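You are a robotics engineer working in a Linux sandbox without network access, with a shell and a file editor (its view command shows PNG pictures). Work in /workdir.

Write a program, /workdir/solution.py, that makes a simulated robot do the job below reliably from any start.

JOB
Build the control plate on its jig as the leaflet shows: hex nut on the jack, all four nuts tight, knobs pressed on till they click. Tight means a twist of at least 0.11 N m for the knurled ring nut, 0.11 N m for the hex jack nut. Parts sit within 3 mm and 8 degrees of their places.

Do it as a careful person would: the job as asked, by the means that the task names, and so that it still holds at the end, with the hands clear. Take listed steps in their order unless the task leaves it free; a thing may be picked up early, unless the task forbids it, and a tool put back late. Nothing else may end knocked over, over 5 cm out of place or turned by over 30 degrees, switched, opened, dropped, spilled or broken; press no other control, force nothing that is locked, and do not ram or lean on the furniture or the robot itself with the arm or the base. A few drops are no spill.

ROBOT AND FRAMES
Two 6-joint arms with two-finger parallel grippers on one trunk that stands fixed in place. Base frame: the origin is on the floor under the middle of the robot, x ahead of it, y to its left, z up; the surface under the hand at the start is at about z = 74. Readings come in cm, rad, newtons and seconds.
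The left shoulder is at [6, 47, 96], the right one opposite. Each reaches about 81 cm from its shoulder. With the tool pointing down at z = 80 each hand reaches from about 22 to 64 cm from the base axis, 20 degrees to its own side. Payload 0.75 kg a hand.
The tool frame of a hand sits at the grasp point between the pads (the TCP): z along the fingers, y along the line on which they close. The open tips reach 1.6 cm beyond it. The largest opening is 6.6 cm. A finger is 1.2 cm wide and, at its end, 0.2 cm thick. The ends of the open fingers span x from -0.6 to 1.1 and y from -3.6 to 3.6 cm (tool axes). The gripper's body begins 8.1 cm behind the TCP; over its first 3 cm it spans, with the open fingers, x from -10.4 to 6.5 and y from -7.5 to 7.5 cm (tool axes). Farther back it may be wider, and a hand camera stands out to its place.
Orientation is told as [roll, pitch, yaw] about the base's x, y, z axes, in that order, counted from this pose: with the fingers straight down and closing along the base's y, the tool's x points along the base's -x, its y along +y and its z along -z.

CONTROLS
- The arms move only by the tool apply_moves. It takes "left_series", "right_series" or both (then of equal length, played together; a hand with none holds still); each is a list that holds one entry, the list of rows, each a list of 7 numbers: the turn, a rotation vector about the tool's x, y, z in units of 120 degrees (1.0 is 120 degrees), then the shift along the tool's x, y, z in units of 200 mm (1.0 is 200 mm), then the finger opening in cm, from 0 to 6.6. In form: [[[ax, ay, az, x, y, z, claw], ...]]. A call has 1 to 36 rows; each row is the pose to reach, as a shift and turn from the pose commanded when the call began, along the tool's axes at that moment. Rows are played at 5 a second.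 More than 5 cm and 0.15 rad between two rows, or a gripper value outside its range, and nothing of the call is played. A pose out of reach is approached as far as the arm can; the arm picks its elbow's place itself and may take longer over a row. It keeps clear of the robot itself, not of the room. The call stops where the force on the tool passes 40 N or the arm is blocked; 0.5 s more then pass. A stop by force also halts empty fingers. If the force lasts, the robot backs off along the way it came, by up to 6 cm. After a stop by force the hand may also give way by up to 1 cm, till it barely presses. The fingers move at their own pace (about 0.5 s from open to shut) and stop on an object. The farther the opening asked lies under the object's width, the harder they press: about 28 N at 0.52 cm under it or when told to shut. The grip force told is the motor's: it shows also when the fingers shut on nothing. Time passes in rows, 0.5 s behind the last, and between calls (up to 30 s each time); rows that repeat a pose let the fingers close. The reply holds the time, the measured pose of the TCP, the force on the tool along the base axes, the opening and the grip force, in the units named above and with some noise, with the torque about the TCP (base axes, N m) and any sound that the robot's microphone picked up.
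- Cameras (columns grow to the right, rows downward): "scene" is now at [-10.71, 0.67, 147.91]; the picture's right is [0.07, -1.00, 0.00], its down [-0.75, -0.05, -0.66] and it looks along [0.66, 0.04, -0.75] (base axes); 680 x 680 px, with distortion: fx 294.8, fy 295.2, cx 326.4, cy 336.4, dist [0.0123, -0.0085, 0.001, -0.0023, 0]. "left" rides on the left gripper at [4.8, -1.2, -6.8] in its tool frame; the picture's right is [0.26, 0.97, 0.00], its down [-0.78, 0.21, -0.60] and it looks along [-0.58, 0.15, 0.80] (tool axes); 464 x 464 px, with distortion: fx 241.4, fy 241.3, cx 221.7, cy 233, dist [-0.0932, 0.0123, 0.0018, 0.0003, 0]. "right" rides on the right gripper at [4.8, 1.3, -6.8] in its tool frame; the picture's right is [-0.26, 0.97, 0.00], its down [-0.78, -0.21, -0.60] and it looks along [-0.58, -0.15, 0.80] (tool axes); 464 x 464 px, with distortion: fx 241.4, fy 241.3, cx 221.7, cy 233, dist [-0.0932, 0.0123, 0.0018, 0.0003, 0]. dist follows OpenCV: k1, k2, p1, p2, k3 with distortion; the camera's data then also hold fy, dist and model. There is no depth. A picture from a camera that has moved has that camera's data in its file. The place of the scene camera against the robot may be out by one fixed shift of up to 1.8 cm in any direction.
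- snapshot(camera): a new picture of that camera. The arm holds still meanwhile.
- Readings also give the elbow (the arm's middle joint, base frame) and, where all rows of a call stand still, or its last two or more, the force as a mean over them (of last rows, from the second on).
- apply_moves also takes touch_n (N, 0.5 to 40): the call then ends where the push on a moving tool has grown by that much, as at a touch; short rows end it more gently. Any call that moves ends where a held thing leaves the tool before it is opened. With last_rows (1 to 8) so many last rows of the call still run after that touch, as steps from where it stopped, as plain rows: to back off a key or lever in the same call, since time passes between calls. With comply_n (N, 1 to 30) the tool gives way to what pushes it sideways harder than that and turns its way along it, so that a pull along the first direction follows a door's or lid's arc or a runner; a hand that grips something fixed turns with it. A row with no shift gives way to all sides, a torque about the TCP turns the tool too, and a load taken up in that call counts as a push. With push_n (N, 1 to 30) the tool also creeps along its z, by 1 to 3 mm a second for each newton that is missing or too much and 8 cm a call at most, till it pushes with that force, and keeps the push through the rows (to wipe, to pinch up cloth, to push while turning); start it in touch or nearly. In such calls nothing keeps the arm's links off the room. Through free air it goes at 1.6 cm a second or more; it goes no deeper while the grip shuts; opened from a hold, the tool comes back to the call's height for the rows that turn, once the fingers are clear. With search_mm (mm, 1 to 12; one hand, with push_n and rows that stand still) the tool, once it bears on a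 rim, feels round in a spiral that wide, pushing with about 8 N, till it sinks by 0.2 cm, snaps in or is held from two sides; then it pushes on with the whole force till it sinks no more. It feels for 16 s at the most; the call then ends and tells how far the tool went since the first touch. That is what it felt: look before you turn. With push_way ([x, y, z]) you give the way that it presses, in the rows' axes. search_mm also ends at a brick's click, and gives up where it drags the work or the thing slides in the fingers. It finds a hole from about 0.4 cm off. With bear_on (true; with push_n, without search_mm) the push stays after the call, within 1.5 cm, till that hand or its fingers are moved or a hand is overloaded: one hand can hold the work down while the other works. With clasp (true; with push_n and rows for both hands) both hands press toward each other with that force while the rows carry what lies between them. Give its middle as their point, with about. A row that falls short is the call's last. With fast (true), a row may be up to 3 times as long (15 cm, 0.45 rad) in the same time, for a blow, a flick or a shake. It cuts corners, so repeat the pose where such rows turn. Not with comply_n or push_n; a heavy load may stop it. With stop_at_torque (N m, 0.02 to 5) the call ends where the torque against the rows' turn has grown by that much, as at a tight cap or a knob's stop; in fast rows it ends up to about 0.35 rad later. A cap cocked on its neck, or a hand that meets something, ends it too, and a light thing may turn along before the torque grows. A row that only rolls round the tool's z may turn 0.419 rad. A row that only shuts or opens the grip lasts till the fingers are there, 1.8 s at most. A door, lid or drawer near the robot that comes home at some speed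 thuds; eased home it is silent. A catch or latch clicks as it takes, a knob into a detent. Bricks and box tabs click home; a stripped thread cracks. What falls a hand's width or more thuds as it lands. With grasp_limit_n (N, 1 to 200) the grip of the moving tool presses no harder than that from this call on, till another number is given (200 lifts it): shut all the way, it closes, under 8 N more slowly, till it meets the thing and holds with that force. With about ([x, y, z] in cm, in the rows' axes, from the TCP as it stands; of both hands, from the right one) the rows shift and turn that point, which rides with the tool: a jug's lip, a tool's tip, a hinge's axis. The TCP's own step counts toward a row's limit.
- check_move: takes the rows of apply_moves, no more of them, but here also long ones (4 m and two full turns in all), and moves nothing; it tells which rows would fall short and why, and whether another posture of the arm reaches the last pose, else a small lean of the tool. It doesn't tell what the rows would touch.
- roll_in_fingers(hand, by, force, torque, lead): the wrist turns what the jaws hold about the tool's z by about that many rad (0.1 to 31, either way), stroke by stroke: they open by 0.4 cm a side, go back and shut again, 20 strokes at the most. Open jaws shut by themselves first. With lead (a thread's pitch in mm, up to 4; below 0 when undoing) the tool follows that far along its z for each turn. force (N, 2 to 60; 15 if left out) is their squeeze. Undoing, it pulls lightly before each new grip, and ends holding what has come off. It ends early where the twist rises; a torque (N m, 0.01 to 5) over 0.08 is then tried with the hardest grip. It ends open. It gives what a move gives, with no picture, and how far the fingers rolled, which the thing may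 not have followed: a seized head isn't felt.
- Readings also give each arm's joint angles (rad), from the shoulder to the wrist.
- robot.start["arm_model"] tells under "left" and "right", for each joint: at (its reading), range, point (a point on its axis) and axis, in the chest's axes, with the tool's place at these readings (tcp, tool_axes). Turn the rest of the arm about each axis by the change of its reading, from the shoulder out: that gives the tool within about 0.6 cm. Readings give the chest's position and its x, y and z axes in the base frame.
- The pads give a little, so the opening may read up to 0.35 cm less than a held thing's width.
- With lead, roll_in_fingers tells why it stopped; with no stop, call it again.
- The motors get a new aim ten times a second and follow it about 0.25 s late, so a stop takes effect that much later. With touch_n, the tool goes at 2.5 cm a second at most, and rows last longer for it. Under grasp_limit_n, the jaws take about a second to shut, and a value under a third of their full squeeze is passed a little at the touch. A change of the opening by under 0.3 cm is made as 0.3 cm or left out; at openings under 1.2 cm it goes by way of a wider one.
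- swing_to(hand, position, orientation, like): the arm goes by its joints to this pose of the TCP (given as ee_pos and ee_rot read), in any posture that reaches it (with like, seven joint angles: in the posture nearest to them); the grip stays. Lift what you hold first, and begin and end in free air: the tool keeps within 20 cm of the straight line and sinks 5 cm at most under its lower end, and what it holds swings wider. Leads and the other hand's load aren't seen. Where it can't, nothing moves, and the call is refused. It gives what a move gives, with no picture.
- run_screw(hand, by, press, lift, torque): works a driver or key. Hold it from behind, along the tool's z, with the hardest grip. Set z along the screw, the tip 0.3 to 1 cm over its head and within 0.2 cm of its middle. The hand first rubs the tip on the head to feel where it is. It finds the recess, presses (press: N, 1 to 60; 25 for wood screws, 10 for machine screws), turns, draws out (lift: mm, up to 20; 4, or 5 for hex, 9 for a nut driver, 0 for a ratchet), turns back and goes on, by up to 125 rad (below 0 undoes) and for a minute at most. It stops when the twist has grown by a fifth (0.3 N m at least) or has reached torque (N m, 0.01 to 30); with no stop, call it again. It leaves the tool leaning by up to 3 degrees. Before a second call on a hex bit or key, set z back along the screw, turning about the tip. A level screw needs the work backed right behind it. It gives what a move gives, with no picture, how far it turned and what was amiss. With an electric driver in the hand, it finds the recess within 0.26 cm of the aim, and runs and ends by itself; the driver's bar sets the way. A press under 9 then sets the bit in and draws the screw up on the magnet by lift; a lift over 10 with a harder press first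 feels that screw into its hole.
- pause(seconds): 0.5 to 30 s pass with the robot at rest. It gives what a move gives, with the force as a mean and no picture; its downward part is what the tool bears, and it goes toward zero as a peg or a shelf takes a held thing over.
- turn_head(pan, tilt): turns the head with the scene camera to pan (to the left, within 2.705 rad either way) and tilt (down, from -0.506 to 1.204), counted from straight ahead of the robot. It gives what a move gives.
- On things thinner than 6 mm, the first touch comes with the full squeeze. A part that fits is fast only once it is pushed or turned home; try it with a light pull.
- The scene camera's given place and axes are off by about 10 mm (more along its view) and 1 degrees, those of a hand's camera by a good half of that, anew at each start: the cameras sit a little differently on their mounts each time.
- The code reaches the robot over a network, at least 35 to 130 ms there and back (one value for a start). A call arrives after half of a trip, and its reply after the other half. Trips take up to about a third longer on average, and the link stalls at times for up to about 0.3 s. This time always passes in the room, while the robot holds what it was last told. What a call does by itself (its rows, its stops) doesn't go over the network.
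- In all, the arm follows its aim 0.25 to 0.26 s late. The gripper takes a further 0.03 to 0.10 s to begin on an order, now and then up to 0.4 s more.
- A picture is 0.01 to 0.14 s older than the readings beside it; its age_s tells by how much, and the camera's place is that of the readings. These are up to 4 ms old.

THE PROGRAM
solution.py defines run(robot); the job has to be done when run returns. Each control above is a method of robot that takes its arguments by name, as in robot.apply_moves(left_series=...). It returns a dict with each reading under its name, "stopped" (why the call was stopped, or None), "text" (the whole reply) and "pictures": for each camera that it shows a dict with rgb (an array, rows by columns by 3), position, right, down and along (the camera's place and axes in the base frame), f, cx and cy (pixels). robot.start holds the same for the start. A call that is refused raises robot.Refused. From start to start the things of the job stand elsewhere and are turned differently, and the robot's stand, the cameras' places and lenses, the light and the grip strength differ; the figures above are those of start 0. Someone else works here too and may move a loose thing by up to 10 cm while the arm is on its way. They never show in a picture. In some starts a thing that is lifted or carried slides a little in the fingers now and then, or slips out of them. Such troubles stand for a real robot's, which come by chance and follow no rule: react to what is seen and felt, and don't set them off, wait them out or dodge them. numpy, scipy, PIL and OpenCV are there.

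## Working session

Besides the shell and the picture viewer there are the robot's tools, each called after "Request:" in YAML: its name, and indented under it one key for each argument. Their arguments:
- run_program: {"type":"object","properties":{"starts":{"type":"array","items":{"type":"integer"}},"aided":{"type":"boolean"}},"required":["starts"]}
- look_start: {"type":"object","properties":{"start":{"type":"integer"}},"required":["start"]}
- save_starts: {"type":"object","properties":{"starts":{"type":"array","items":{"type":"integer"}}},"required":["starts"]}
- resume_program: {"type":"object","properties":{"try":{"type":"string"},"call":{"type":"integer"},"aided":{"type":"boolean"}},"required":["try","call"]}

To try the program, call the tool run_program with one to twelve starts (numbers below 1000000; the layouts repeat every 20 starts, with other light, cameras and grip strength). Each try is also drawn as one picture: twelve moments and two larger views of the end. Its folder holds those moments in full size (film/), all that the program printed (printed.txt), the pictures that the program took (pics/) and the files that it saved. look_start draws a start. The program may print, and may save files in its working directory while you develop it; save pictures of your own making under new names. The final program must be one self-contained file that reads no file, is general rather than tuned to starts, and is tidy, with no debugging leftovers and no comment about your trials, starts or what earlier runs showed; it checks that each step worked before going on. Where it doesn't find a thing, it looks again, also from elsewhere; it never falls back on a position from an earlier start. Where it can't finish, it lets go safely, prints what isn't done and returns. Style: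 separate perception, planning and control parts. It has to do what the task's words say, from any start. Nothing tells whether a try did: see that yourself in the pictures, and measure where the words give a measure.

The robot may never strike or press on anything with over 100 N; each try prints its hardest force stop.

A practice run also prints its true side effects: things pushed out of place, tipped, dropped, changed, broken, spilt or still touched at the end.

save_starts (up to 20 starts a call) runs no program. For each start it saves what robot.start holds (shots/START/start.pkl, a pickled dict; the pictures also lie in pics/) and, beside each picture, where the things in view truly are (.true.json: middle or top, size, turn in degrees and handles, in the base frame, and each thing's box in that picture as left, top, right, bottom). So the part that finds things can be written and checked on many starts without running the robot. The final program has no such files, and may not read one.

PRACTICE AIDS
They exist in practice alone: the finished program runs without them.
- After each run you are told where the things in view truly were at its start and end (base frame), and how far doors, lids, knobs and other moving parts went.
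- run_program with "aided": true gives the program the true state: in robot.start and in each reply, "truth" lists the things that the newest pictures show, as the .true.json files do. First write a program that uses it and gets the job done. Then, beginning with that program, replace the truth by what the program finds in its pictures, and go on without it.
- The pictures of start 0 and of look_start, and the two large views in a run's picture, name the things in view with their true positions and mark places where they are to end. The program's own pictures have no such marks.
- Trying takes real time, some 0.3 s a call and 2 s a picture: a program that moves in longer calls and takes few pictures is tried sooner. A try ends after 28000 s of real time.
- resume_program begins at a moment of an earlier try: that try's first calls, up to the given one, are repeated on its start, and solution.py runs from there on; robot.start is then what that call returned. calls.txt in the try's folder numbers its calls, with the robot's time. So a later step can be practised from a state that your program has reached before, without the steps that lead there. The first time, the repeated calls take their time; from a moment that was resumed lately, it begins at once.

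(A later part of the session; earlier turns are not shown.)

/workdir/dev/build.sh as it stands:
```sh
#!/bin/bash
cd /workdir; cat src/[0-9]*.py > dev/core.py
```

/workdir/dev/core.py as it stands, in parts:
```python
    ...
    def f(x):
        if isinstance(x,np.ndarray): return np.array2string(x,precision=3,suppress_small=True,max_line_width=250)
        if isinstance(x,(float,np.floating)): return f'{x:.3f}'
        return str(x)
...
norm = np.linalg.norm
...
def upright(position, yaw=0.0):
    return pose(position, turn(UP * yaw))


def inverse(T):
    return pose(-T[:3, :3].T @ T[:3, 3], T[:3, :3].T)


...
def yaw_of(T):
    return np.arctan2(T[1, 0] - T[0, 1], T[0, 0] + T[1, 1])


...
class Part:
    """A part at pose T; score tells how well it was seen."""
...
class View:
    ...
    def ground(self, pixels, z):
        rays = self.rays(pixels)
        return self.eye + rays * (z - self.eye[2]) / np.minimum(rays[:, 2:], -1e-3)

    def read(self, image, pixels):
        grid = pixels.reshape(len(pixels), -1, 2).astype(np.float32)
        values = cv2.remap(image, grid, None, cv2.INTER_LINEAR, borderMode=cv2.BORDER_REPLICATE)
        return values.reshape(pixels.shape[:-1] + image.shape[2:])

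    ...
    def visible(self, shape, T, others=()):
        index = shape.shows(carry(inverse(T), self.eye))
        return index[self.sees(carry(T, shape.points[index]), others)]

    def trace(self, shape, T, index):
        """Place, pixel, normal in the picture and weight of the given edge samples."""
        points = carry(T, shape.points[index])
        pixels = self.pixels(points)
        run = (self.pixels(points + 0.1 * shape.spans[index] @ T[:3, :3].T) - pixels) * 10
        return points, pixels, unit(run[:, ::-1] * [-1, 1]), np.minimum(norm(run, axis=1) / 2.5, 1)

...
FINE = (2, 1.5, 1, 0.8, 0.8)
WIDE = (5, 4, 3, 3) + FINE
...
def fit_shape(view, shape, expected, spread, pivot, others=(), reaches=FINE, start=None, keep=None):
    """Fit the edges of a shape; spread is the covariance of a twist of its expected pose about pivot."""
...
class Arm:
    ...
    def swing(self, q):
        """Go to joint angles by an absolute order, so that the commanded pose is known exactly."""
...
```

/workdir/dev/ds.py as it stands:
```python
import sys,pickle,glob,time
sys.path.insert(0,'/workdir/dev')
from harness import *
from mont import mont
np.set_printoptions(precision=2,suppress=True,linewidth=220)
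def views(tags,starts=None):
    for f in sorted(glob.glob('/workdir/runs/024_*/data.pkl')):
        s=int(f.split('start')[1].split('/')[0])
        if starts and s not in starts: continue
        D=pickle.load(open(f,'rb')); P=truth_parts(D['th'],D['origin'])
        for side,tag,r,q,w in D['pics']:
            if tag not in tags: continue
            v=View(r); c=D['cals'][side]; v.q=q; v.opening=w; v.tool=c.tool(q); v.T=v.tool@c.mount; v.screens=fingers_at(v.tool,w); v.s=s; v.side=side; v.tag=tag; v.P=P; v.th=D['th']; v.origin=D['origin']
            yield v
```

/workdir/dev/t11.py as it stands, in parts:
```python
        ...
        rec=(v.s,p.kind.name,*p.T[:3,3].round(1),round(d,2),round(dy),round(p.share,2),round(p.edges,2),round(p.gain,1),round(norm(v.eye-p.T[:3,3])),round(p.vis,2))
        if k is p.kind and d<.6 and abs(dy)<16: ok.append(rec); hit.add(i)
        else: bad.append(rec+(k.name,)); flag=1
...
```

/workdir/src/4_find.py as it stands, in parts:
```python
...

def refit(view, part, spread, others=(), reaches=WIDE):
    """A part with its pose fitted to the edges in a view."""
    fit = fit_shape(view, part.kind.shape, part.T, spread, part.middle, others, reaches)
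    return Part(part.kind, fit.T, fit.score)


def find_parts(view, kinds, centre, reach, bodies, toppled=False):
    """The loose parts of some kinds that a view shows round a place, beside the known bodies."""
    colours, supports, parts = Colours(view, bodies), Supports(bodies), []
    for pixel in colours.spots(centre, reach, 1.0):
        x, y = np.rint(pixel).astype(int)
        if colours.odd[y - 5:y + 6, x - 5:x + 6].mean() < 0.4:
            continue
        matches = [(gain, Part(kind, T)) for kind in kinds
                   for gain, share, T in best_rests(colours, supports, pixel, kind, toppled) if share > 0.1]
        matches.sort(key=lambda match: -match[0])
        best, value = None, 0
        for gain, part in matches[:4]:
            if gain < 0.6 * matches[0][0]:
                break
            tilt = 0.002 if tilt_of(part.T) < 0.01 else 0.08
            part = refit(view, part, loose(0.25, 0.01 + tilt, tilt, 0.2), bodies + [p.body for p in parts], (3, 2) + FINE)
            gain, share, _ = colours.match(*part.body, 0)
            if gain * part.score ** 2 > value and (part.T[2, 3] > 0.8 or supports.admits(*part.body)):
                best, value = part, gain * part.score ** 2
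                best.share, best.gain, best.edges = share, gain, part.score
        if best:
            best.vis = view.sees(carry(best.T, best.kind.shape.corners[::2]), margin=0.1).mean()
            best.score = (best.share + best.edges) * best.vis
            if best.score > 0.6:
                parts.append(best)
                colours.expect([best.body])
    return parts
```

View /workdir/v/m.png

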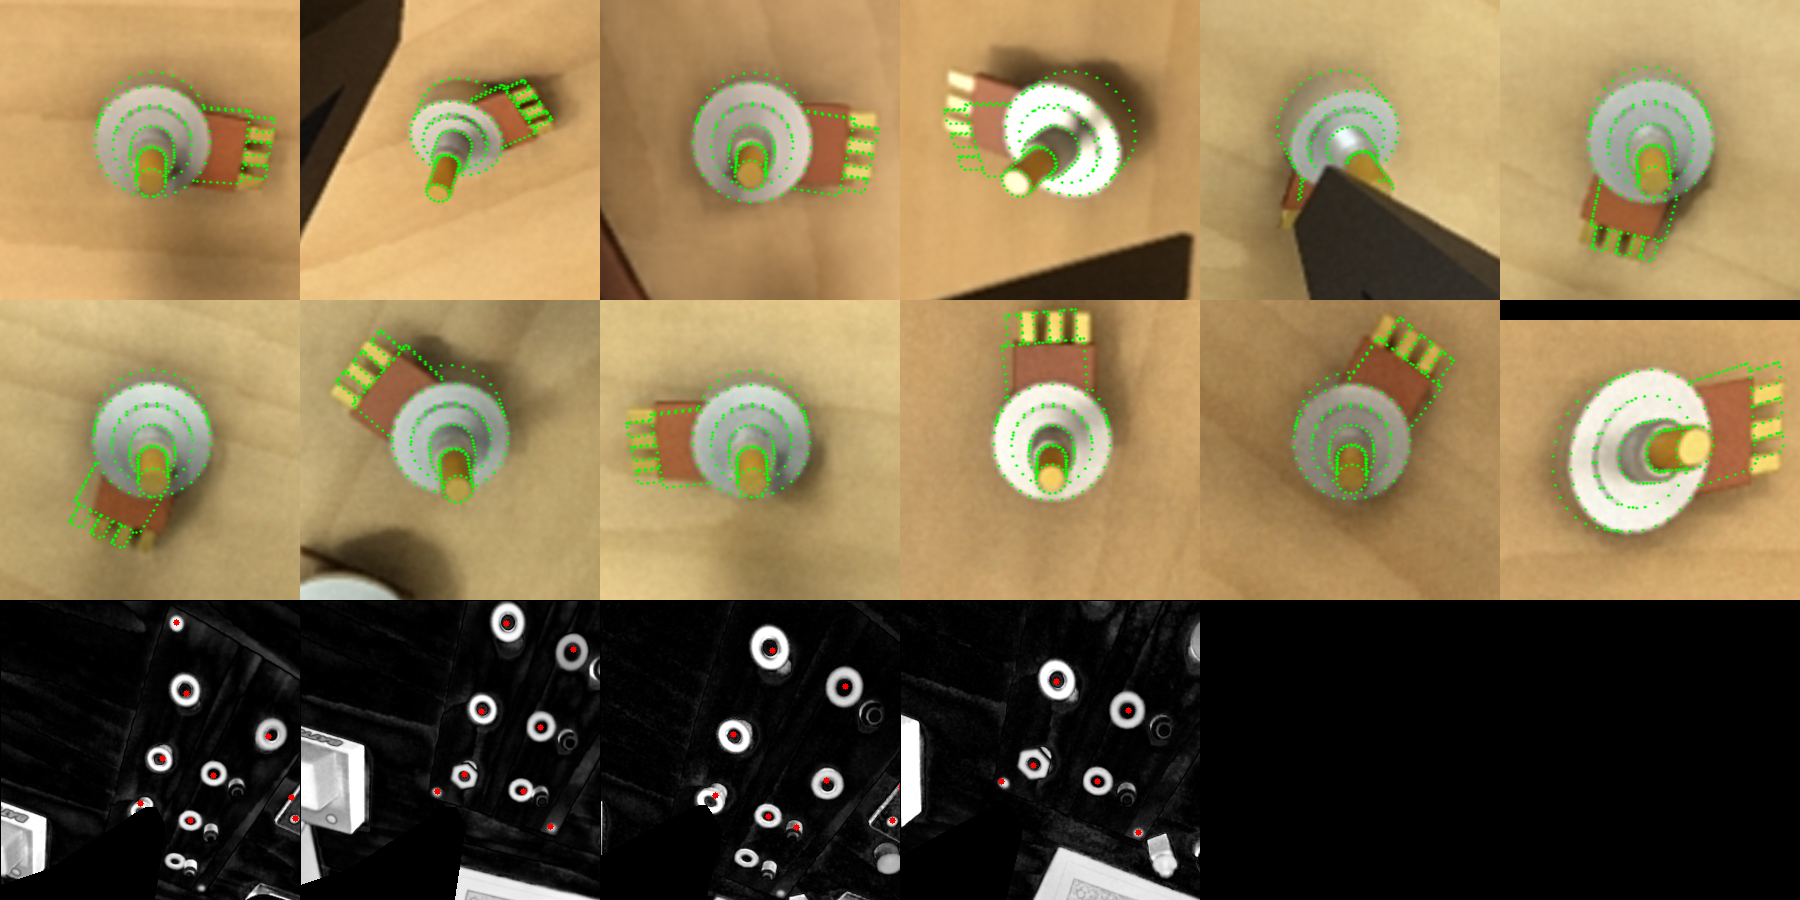

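```bash
cd /workdir; python3 - <<'E'
p='/workdir/src/4_find.py'; s=open(p).read()
a=s.index('def refit'); b=s.index('def find_parts')
s=s[:a]+'''def refit(view, part, spread, others=(), reaches=WIDE, swing=0.0):
    """A part with its pose fitted to the edges in a view, turned about its own axis by up to swing."""
    shape = part.kind.shape
    fit = fit_shape(view, shape, part.T, spread, part.middle, others, reaches)
    index = view.visible(shape, fit.T, others) if swing and part.kind.period else ()
    if len(index) > 6:
        def crispness(T):
            _, pixels, normals, weight = view.trace(shape, T, index)
            return view.crispness(pixels, normals) @ weight

        yaw = max(np.arange(-swing, swing + 0.01, 0.03), key=lambda yaw: crispness(fit.T @ upright((0, 0, 0), yaw)))
        if abs(yaw) > 0.025:
            start = fit.T @ upright((0, 0, 0), yaw)
            turned = part.T @ upright((0, 0, 0), yaw_of(inverse(part.T) @ start))
            fit = max(fit, fit_shape(view, shape, turned, spread, part.middle, others, start=start), key=lambda f: f.score)
    return Part(part.kind, fit.T, fit.score)


'''+s[b:]
s=s.replace("(3, 2) + FINE)\n            gain","(3, 2) + FINE, 0.42)\n            gain")
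s=s.replace('''        if colours.odd[y - 5:y + 6, x - 5:x + 6].mean() < 0.4:
''','''        half = int(view.focal[0] / norm(view.ground(pixel[None], 1.0) - view.eye)) + 1
        if colours.odd[max(y - half, 0):y + half, max(x - half, 0):x + half].mean() < 0.35:
''')
s=s.replace("if best.score > 0.6:","if best.score > 0.6 and norm(best.middle - view.eye) < 50:")
open(p,'w').write(s)
E
dev/build.sh; cd dev; sed -i "s/abs(dy)<16/abs(dy)<8/" t11.py; (OMP_NUM_THREADS=1 python3 t11.py n;  OMP_NUM_THREADS=1 python3 t11.py b) > /tmp/b.txt & OMP_NUM_THREADS=1 python3 t11.py s; wait; cat /tmp/b.txt
```

```text
time 2.623683308561643 4.3587706089019775
pot 52 min [ 0.01 -5.    0.18  0.49  4.3  26.    0.57] med [ 0.1   0.    0.42  0.61 12.3  29.5   1.  ] max [ 0.35  3.    0.6   0.74 26.3  43.    1.  ]
jack 19 min [ 0.05 -4.    0.32  0.66  6.4  26.    1.  ] med [ 0.12  1.    0.46  0.74  8.9  33.    1.  ] max [ 0.28  3.    0.54  0.82 17.7  43.    1.  ]
knob 64 min [ 0.01  0.    0.33  0.63  4.   25.    0.52] med [ 0.08  0.    0.52  0.73  8.1  30.5   1.  ] max [ 0.34  0.    0.67  0.88 20.8  42.    1.  ]
12 bad
16 jack 16.8 3.6 -0.0 0.2 -16 0.32 0.66 9.9 43 1.0 jack
23 pot 12.5 23.4 -0.0 0.2 -13 0.34 0.61 13.3 40 1.0 pot
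29 jack 17.1 1.4 -0.0 0.14 -90 0.31 0.64 8.8 44 1.0 jack
7 knob 18.7 -17.8 -0.0 7.93 0 0.46 0.38 16.6 40 0.98 washer
6 knob -7.8 6.9 0.0 0.79 0 0.43 0.37 6.7 33 0.9 knob
14 knob 19.2 15.0 -0.0 2.22 0 0.29 0.48 7.8 43 1.0 knob
7 pot 19.5 -1.8 -0.0 7.85 -74 0.3 0.39 11.0 43 0.89 plate
7 knob 19.1 -3.9 -0.0 8.26 0 0.37 0.32 11.5 41 1.0 plate
6 knob 7.3 48.4 -0.0 17.37 0 0.41 0.28 22.9 37 0.94 knob
23 knob 7.1 0.1 0.0 1.41 0 0.35 0.32 7.9 37 1.0 knob
11 jack 4.8 39.3 0.0 17.71 0 0.27 0.36 21.0 31 1.0 knob
16 knob 7.2 48.3 0.0 24.14 -49 0.4 0.23 21.5 37 1.0 pot
2 miss
23 knob 6.8 1.5 0.0 36
23 pot 12.4 23.3 0.0 40
time 0.42283416645867483 0.7673852443695068
knob 33 min [ 0.01  0.    0.38  0.62  5.4  14.    1.  ] med [ 0.08  0.    0.61  0.69  8.1  16.    1.  ] max [ 0.21  0.    0.67  0.8  14.1  18.    1.  ]
jack 11 min [ 0.02 -2.    0.41  0.65  7.1  14.    1.  ] med [ 0.08  0.    0.5   0.74  8.5  16.    1.  ] max [ 0.15  1.    0.62  0.82 14.4  17.    1.  ]
pot 35 min [ 0.   -1.    0.3   0.55  8.2  15.    0.65] med [ 0.06  0.    0.53  0.66 13.5  17.    1.  ] max [ 0.22  1.    0.64  0.75 24.9  20.    1.  ]
1 bad
16 knob -5.0 14.9 0.0 1.28 0 0.45 0.28 4.2 21 1.0 knob
0 miss
time 0.7192067354917526 0.8700916767120361
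hex nut 8 min [ 0.02 -2.    0.36  0.7   2.9  15.    1.  ] med [ 0.03  0.    0.44  0.74  3.7  16.5   1.  ] max [ 0.05  0.    0.48  0.78  4.2  17.    1.  ]
ring nut 34 min [ 0.    0.    0.22  0.57  1.5  13.    0.59] med [ 0.02  0.    0.35  0.74  4.   16.    1.  ] max [ 0.06  0.    0.49  0.84  6.8  19.    1.  ]
washer 45 min [ 0.02  0.    0.26  0.54  3.   14.    0.69] med [ 0.06  0.    0.41  0.69  4.   17.    1.  ] max [ 0.33  0.    0.5   0.9   6.   20.    1.  ]
3 bad
2 washer 2.2 -17.0 1.1 4.14 0 0.46 0.68 4.2 16 1.0 washer
2 washer 2.2 -17.0 1.1 4.14 0 0.46 0.67 7.6 15 1.0 washer
2 washer 9.8 -17.7 0.5 3.52 0 0.38 0.53 3.5 17 1.0 washer
0 miss
```

```bash
cd /workdir; ls; ls src dev; wc -l src/*; cat src/0_dev.py src/1_geometry.py src/2_models.py
```

```text
dev
pics
runs
shots
solution.py
src
start0
v
dev:
G.json
__pycache__
ba.py
ba0.py
base.py
build.sh
cal.pkl
core.py
data.py
ds.py
e1.py
e10.py
e11.py
e12.py
e13.py
e14.py
e15.py
e16.py
e17.py
e18.py
e2.py
e3.py
e4.py
e5.py
e6.py
e7.py
e8.py
e9.py
geo.py
harness.py
items.pkl
last.sh
mont.py
plot.py
poses.pkl
t1.py
t10.py
t11.py
t2.py
t3.py
t4.py
t5.py
t6.py
t7.py
t8.py
t9.py
tones.pkl
vis.py

src:
0_dev.py
1_geometry.py
2_models.py
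3_view.py
4_find.py
5_arm.py
6_see.py
   11 src/0_dev.py
  182 src/1_geometry.py
  154 src/2_models.py
  162 src/3_view.py
  245 src/4_find.py
  307 src/5_arm.py
   55 src/6_see.py
 1116 total
def note(*a):
    import numpy as np
    def f(x):
        if isinstance(x,np.ndarray): return np.array2string(x,precision=3,suppress_small=True,max_line_width=250)
        if isinstance(x,(float,np.floating)): return f'{x:.3f}'
        return str(x)
    line=' '.join([f'[{CALLS[0]}]']+[f(x) for x in a])
    if LOG[0] is None: print(line)
    else: LOG[0].write(line+'\n'); LOG[0].flush()
CALLS=[0]; LOG=[None]
LAGS=[]
import cv2
import numpy as np
from scipy.spatial import ConvexHull
from scipy.spatial.transform import Rotation

X_AXIS, Y_AXIS, UP = np.eye(3)
deg = np.radians
norm = np.linalg.norm


class Trouble(Exception):
    """A step did not work."""


# ============================================================ geometry

def turn(vector):
    return cv2.Rodrigues(np.asarray(vector, float).reshape(3, 1))[0]


def turn_vector(R):
    return Rotation.from_matrix(R).as_rotvec()


def pose(position=(0, 0, 0), R=None):
    T = np.eye(4)
    T[:3, 3] = position
    if R is not None:
        T[:3, :3] = R
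    return T


def upright(position, yaw=0.0):
    return pose(position, turn(UP * yaw))


def inverse(T):
    return pose(-T[:3, :3].T @ T[:3, 3], T[:3, :3].T)


def carry(T, points):
    return np.asarray(points, float) @ T[:3, :3].T + T[:3, 3]


def twist(step, pivot):
    """The motion that turns by step[3:] about pivot and shifts by step[:3]."""
    R = turn(step[3:])
    return pose(pivot - R @ pivot + step[:3], R)


def untwist(T, pivot):
    return np.r_[carry(T, pivot) - pivot, turn_vector(T[:3, :3])]


def shifted(T, shift):
    return pose(shift) @ T


def unit(v):
    return v / (norm(v, axis=-1, keepdims=True) + 1e-12)


def wrap(angle, period=2 * np.pi):
    return (angle + period / 2) % period - period / 2


def yaw_of(T):
    return np.arctan2(T[1, 0] - T[0, 1], T[0, 0] + T[1, 1])


def tilt_of(T):
    return np.arccos(np.clip(T[2, 2], -1, 1))


def circle(radius, x=0.0, y=0.0, sides=24):
    a = np.arange(sides) * 2 * np.pi / sides
    if sides > 6:
        radius *= 1 + (np.pi / sides) ** 2 / 3
    return np.c_[x + radius * np.cos(a), y + radius * np.sin(a)]


def rectangle(x0, x1, y0, y1):
    return np.array([[x0, y0], [x1, y0], [x1, y1], [x0, y1]], float)


def level(outline, z):
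    return np.c_[outline, np.full(len(outline), z)]


def fill(size, points):
    """A mask of the convex hull of (column, row) points."""
    hull = cv2.convexHull(np.rint(np.clip(points, -2000, 2000) * 16).astype(np.int32))
    return cv2.fillConvexPoly(np.zeros(size, np.uint8), hull, 1, shift=4) > 0


class Solid:
    """A convex body, with sample points along its edges and along rims drawn on its faces."""

    def __init__(self, corners, tone=None, step=0.25, rims=()):
        self.corners, self.tone, self.rims = np.asarray(corners, float), tone, rims
        hull = ConvexHull(self.corners)
        faces = hull.equations
        self.planes = faces[np.unique(faces.round(6), axis=0, return_index=True)[1]]
        self.middle = self.corners.mean(0)
        self.radius = norm(self.corners - self.middle, axis=1).max()
        edges = []
        for i, (simplex, neighbours) in enumerate(zip(hull.simplices, hull.neighbors)):
            for k, j in enumerate(neighbours):
                if i < j and faces[i, :3] @ faces[j, :3] < 0.99999:
                    edges.append((*self.corners[np.delete(simplex, k)], faces[i, :3], faces[j, :3]))
        for rim, normal in rims:
            edges += [(a, b, normal, normal) for a, b in zip(rim, np.roll(rim, 1, 0))]
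        points, spans, normals = [], [], []
        for a, b, n1, n2 in edges:
            count = max(1, int(norm(b - a) / step + 0.8))
            points += [a + (b - a) * (k + 0.5) / count for k in range(count)]
            spans += [(b - a) / count] * count
            normals += [(n1, n2)] * count
        self.points, self.spans, self.normals = map(np.array, (points, spans, normals))
        bend = (self.normals[:, 0] * self.normals[:, 1]).sum(1)
        self.sharp = (bend < 0.7) | (bend > 0.99999)

    def shows(self, eye):
        """Which edge samples are outline or crease as seen from eye."""
        front = np.einsum("nkj,nj->nk", self.normals, eye - self.points) > 0
        return (front[:, 0] != front[:, 1]) | (front[:, 0] & self.sharp)

    def entry(self, eye, points, margin=0.0):
        """The share of the way from eye to each point at which it enters the solid, else inf."""
        way = points - eye
        t = np.clip(way @ (self.middle - eye) / (way * way).sum(1), 0, 1)
        near = norm(eye + t[:, None] * way - self.middle, axis=1) < self.radius + 2 * margin + 0.02
        share = np.full(len(points), np.inf)
        if near.any():
            rate = way[near] @ self.planes[:, :3].T
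            t = -(self.planes[:, :3] @ eye + self.planes[:, 3] - margin) / np.where(rate == 0, 1e-12, rate)
            first, last = np.where(rate < 0, t, 0).max(1), np.where(rate >= 0, t, 1).min(1)
            share[near] = np.where(first < np.minimum(last, 1), first, np.inf)
        return share

    def distance(self, points):
        return (points @ self.planes[:, :3].T + self.planes[:, 3]).max(1)


def prism(outline, z0, z1, tone=None, holes=(), step=0.25, through=False):
    rims = [(level(h, z1), UP) for h in holes] + [(level(h, z0), -UP) for h in holes if through]
    return Solid(np.vstack([level(outline, z0), level(outline, z1)]), tone, step, rims)


def lathe(profile, tone, step=0.15):
    return Solid(np.vstack([level(circle(r), z) for r, z in profile]), tone, step)


class Shape:
    """A rigid body made of convex solids."""

    def __init__(self, solids):
        self.solids = solids
        self.points = np.vstack([s.points for s in solids])
        self.spans = np.vstack([s.spans for s in solids])
        self.corners = np.vstack([s.corners for s in solids])
        self.middle = (self.corners.min(0) + self.corners.max(0)) / 2
        self.radius = norm(self.corners - self.middle, axis=1).max()

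    def entries(self, eye, points, margin=0.0):
        return np.array([s.entry(eye, points, margin) for s in self.solids])

    def hides(self, eye, points, margin=0.0):
        way = unit(points - eye)
        near = norm(np.cross(way, self.middle - eye), axis=1) < self.radius + 2 * margin + 0.02
        hidden = np.zeros(len(points), bool)
        if near.any():
            hidden[near] = np.isfinite(self.entries(eye, points[near], margin)).any(0)
        return hidden

    def shows(self, eye):
        index = np.flatnonzero(np.concatenate([s.shows(eye) for s in self.solids]))
        return index[~self.hides(eye, self.points[index], -0.004)]

    def distance(self, points):
        return np.min([s.distance(points) for s in self.solids], axis=0)


# ============================================================ the station and its parts
# The work frame has its origin on the bench under the middle of the jig, x away from the robot.

BENCH_HEIGHT = 74.0
POST_Y = (6.3, 2.1, -2.1, -6.3)             # three pots and the jack
BLOCK_TOP, LOW_BLOCK_TOP, BOARD_TOP = 2.48, 1.64, 0.5
POT_FLOOR, JACK_FLOOR = 1.8, 0.78
PLATE_SEAT = 3.08
PLATE_STAND = np.array([12.0, 0.0, 1.7])
PEG_X = (-2.6, 1.8, 6.2, 10.6)
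WASHER_PEG_Y, NUT_PEG_Y, PEG_TOP = -15.9, -21.5, 1.6
PEGS = [np.array([x, y, PEG_TOP]) for y in (WASHER_PEG_Y, NUT_PEG_Y) for x in PEG_X]
LEANING = pose((1.17, 0, -0.52), turn(Y_AXIS * deg(41)))     # a ring that leans on a peg
BENCH = (-20.0, 19.0)                       # from its front edge to the leaflets
BOARD = (-5.97, 13.97, -23.97, -13.03)


def jig_solids():
    screws = [circle(0.32, x, y, 12) for x in (-2.2, 2.2) for y in (-10.41, 10.41)]
    pockets = [circle(1.24, 0, y, 32) for y in POST_Y[:3]]
    socket = rectangle(-0.86, 0.86, POST_Y[3] - 1.01, POST_Y[3] + 1.01)
    pins = [prism(circle(0.12, -1.77, y + side, 8), BLOCK_TOP, 2.97, "brass")
            for y in POST_Y[:3] for side in (-1.05, 1.05)]
    return [prism(rectangle(-3.39, 3.39, -11.48, 11.48), 0, 0.77, "walnut", screws, 0.4),
            prism(rectangle(-2.59, 2.59, -4.2, 8.6), 0.77, BLOCK_TOP - 0.02, "walnut", pockets, 0.4),
            prism(rectangle(-1.97, 1.97, -8.58, -4.2), 0.77, LOW_BLOCK_TOP - 0.02, "walnut", [socket], 0.3),
            *pins]


def board_solids():
    screws = [circle(0.32, x, y, 12) for x in (-5.3, 13.3) for y in (-23.29, -13.7)]
    solids = [prism(rectangle(*BOARD), 0, BOARD_TOP - 0.02, "wood", screws, 0.5)]
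    for x in PEG_X:
        for y in (WASHER_PEG_Y, NUT_PEG_Y):
            solids += [prism(circle(0.58, x, y, 12), BOARD_TOP, PEG_TOP - 0.04, "wood", step=0.4),
                       prism(circle(0.27, x, y, 8), PEG_TOP - 0.04, 1.92, "wood", step=0.4)]
    return solids


def pot_solids():
    lugs = [prism(rectangle(-2.49, -1.96, y - 0.145, y + 0.145), 0.9, 0.97, "brass", step=0.15)
            for y in (-0.52, 0, 0.52)]
    return [prism(circle(1.2, sides=32), 0, 1.08, "steel"),
            prism(circle(0.82), 1.08, 1.28, "steel"),
            lathe([(0.447, 1.28), (0.447, 1.9), (0.3, 2.08)], "steel"),
            prism(circle(0.275, sides=16), 2.08, 3.18, "brass", step=0.15),
            prism(rectangle(-1.96, -0.8, -0.79, 0.79), 0.9, 1.03, "orange", step=0.15), *lugs]


def jack_solids():
    return [prism(rectangle(-0.78, 0.78, -0.93, 0.93), 0, 2.09, "black", step=0.15),
            prism(circle(0.795), 2.09, 2.2, "steel"),
            lathe([(0.445, 2.2), (0.445, 2.85), (0.34, 3.05)], "steel"),
            prism(circle(0.275, sides=16), 3.0, 3.1, "black")]


def plate_solids():
    a = np.linspace(0, np.pi, 17)
    end = np.c_[1.8 * np.cos(a), 7.6 + 1.8 * np.sin(a)]
    holes = [circle(0.48, 0, y, 16) for y in POST_Y] + [circle(0.18, 0, y, 10) for y in (-8.51, 8.51)]
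    return [prism(np.vstack([end, -end]), 0, 0.2, "steel", holes, 0.4, through=True)]


def ring_solids(outline, hole, height, tone):
    return [prism(outline, 0, height, tone, [circle(hole, sides=20)], 0.15, through=True)]


class Kind:
    """A sort of part: its shape, where the finger tips take it and how it may be turned."""

    def __init__(self, name, solids, grip_height, grip_width, period=None, flips=False):
        self.name, self.shape = name, Shape(solids)
        self.grip_height, self.grip_width = grip_height, grip_width
        self.period = period            # turn after which it looks the same; None if round
        self.flips = flips              # the same either way up
        self.height = self.shape.corners[:, 2].max()
        self.falls = []                 # how it may lie on a level top when it has toppled

    def headings(self, step):
        """Turns about its own axis that look different."""
        return [0.0] if self.period is None else np.arange(0, self.period - 1e-6, step)


class Part:
    """A part at pose T; score tells how well it was seen."""

    def __init__(self, kind, T, score=0.0):
        self.kind, self.T, self.score = kind, T, score

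    @property
    def middle(self):
        return carry(self.T, UP * self.kind.height / 2)

    @property
    def body(self):
        return self.kind.shape, self.T


class Relief:
    """The height of the highest thing over each cell of the bench."""

    CELL, CORNER, SIZE = 0.15, np.array([-30.0, -50.0]), (480, 700)

    def __init__(self, bodies=()):
        self.grid = np.zeros(self.SIZE, np.float32)
        for shape, T in bodies:
            for solid in shape.solids:
                corners = carry(T, solid.corners)
                cells = (corners[:, :2] - self.CORNER) / self.CELL
                low = np.maximum(cells.min(0).astype(int), 0)
                patch = self.grid[low[0]:max(0, int(cells[:, 0].max()) + 2), low[1]:max(0, int(cells[:, 1].max()) + 2)]
                if patch.size:
                    np.maximum(patch, fill(patch.shape, (cells - low)[:, ::-1]) * corners[:, 2].max(), out=patch)

    @classmethod
    def cells(cls, points):
        index = np.clip(np.rint((points[..., :2] - cls.CORNER) / cls.CELL).astype(int), 0, np.array(cls.SIZE) - 1)
        return index[..., 0], index[..., 1]

    def at(self, points):
        return self.grid[self.cells(points)]


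KNOB_PROFILE = ((0.98, 0), (0.98, 1.45), (0.7, 1.67), (0.3, 1.79))
STATION = Shape(jig_solids() + board_solids())
STAND = Shape([prism(rectangle(10.4, 13.6, -8.55, 8.55), 0, 0.2, "wood", step=0.5),
               prism(rectangle(11.2, 12.8, -7.6, 7.6), 0.2, 1.7, "wood", step=0.5)])
POT = Kind("pot", pot_solids(), 1.55, 0.89, 2 * np.pi)
JACK = Kind("jack", jack_solids(), 2.47, 0.89, np.pi)
PLATE = Kind("plate", plate_solids(), -0.2, 3.6, np.pi, flips=True)
WASHER = Kind("washer", ring_solids(circle(0.89, sides=32), 0.48, 0.15, "brass"), 0.0, 1.8, flips=True)
RING_NUT = Kind("ring nut", ring_solids(circle(0.83, sides=32), 0.45, 0.4, "black"), 0.12, 1.7, flips=True)
HEX_NUT = Kind("hex nut", ring_solids(circle(0.866, sides=6), 0.46, 0.4, "steel"), 0.12, 1.5, np.pi / 3, True)
KNOB = Kind("knob", [Solid(np.vstack([level(circle(r), z) for r, z in KNOB_PROFILE]), "cream", 0.15)], 0.7, 2.0)

# The hand, in its tool frame.
TIP_Z, TIP_X0, TIP_X1 = 1.55, -0.1, 0.87
TIP = np.array([(TIP_X0 + TIP_X1) / 2, 0, TIP_Z])
FINGER_END = np.array([(TIP_X1, 0, TIP_Z), (TIP_X0, 0, TIP_Z), (TIP_X1, 0.21, TIP_Z), (TIP_X0, 0.21, TIP_Z),
                       (1.68, 0.39, -2.5), (-1.56, 0.39, -2.5), (1.68, 1.99, -2.5), (-1.56, 1.2, -2.5)])
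FINGER_ROOT = np.vstack([FINGER_END[4:], [(3.4, 0.7, -5.5), (3.4, 3.2, -5.5), (-2.6, 0.7, -5.5), (-2.6, 2.6, -5.5),
                                          (2.0, 0.8, -8.1), (2.0, 3.2, -8.1), (-2.6, 0.8, -8.1), (-2.6, 3.2, -8.1)]])
HAND_BODY = Shape([prism(rectangle(-2.8, 3.0, -7.5, 7.5), -13, -8.1, step=1.5),
                   prism(rectangle(3.0, 6.5, -2.8, 2.8), -11, -6.6, step=1.5),
                   prism(rectangle(-10.4, -2.8, -2.6, 2.6), -13, -8.1, step=1.5)])
FINGER = Shape([Solid(FINGER_END, "black", 0.12), Solid(FINGER_ROOT, "black", 1.0)])
OTHER_FINGER = Shape([Solid(s.corners * [1, -1, 1], "black", step) for s, step in zip(FINGER.solids, (0.12, 1.0))])


def fingers_at(tool, opening):
    """Both fingers as (shape, pose)."""
    return [(FINGER, tool @ pose((0, opening / 2, 0))), (OTHER_FINGER, tool @ pose((0, -opening / 2, 0)))]
```

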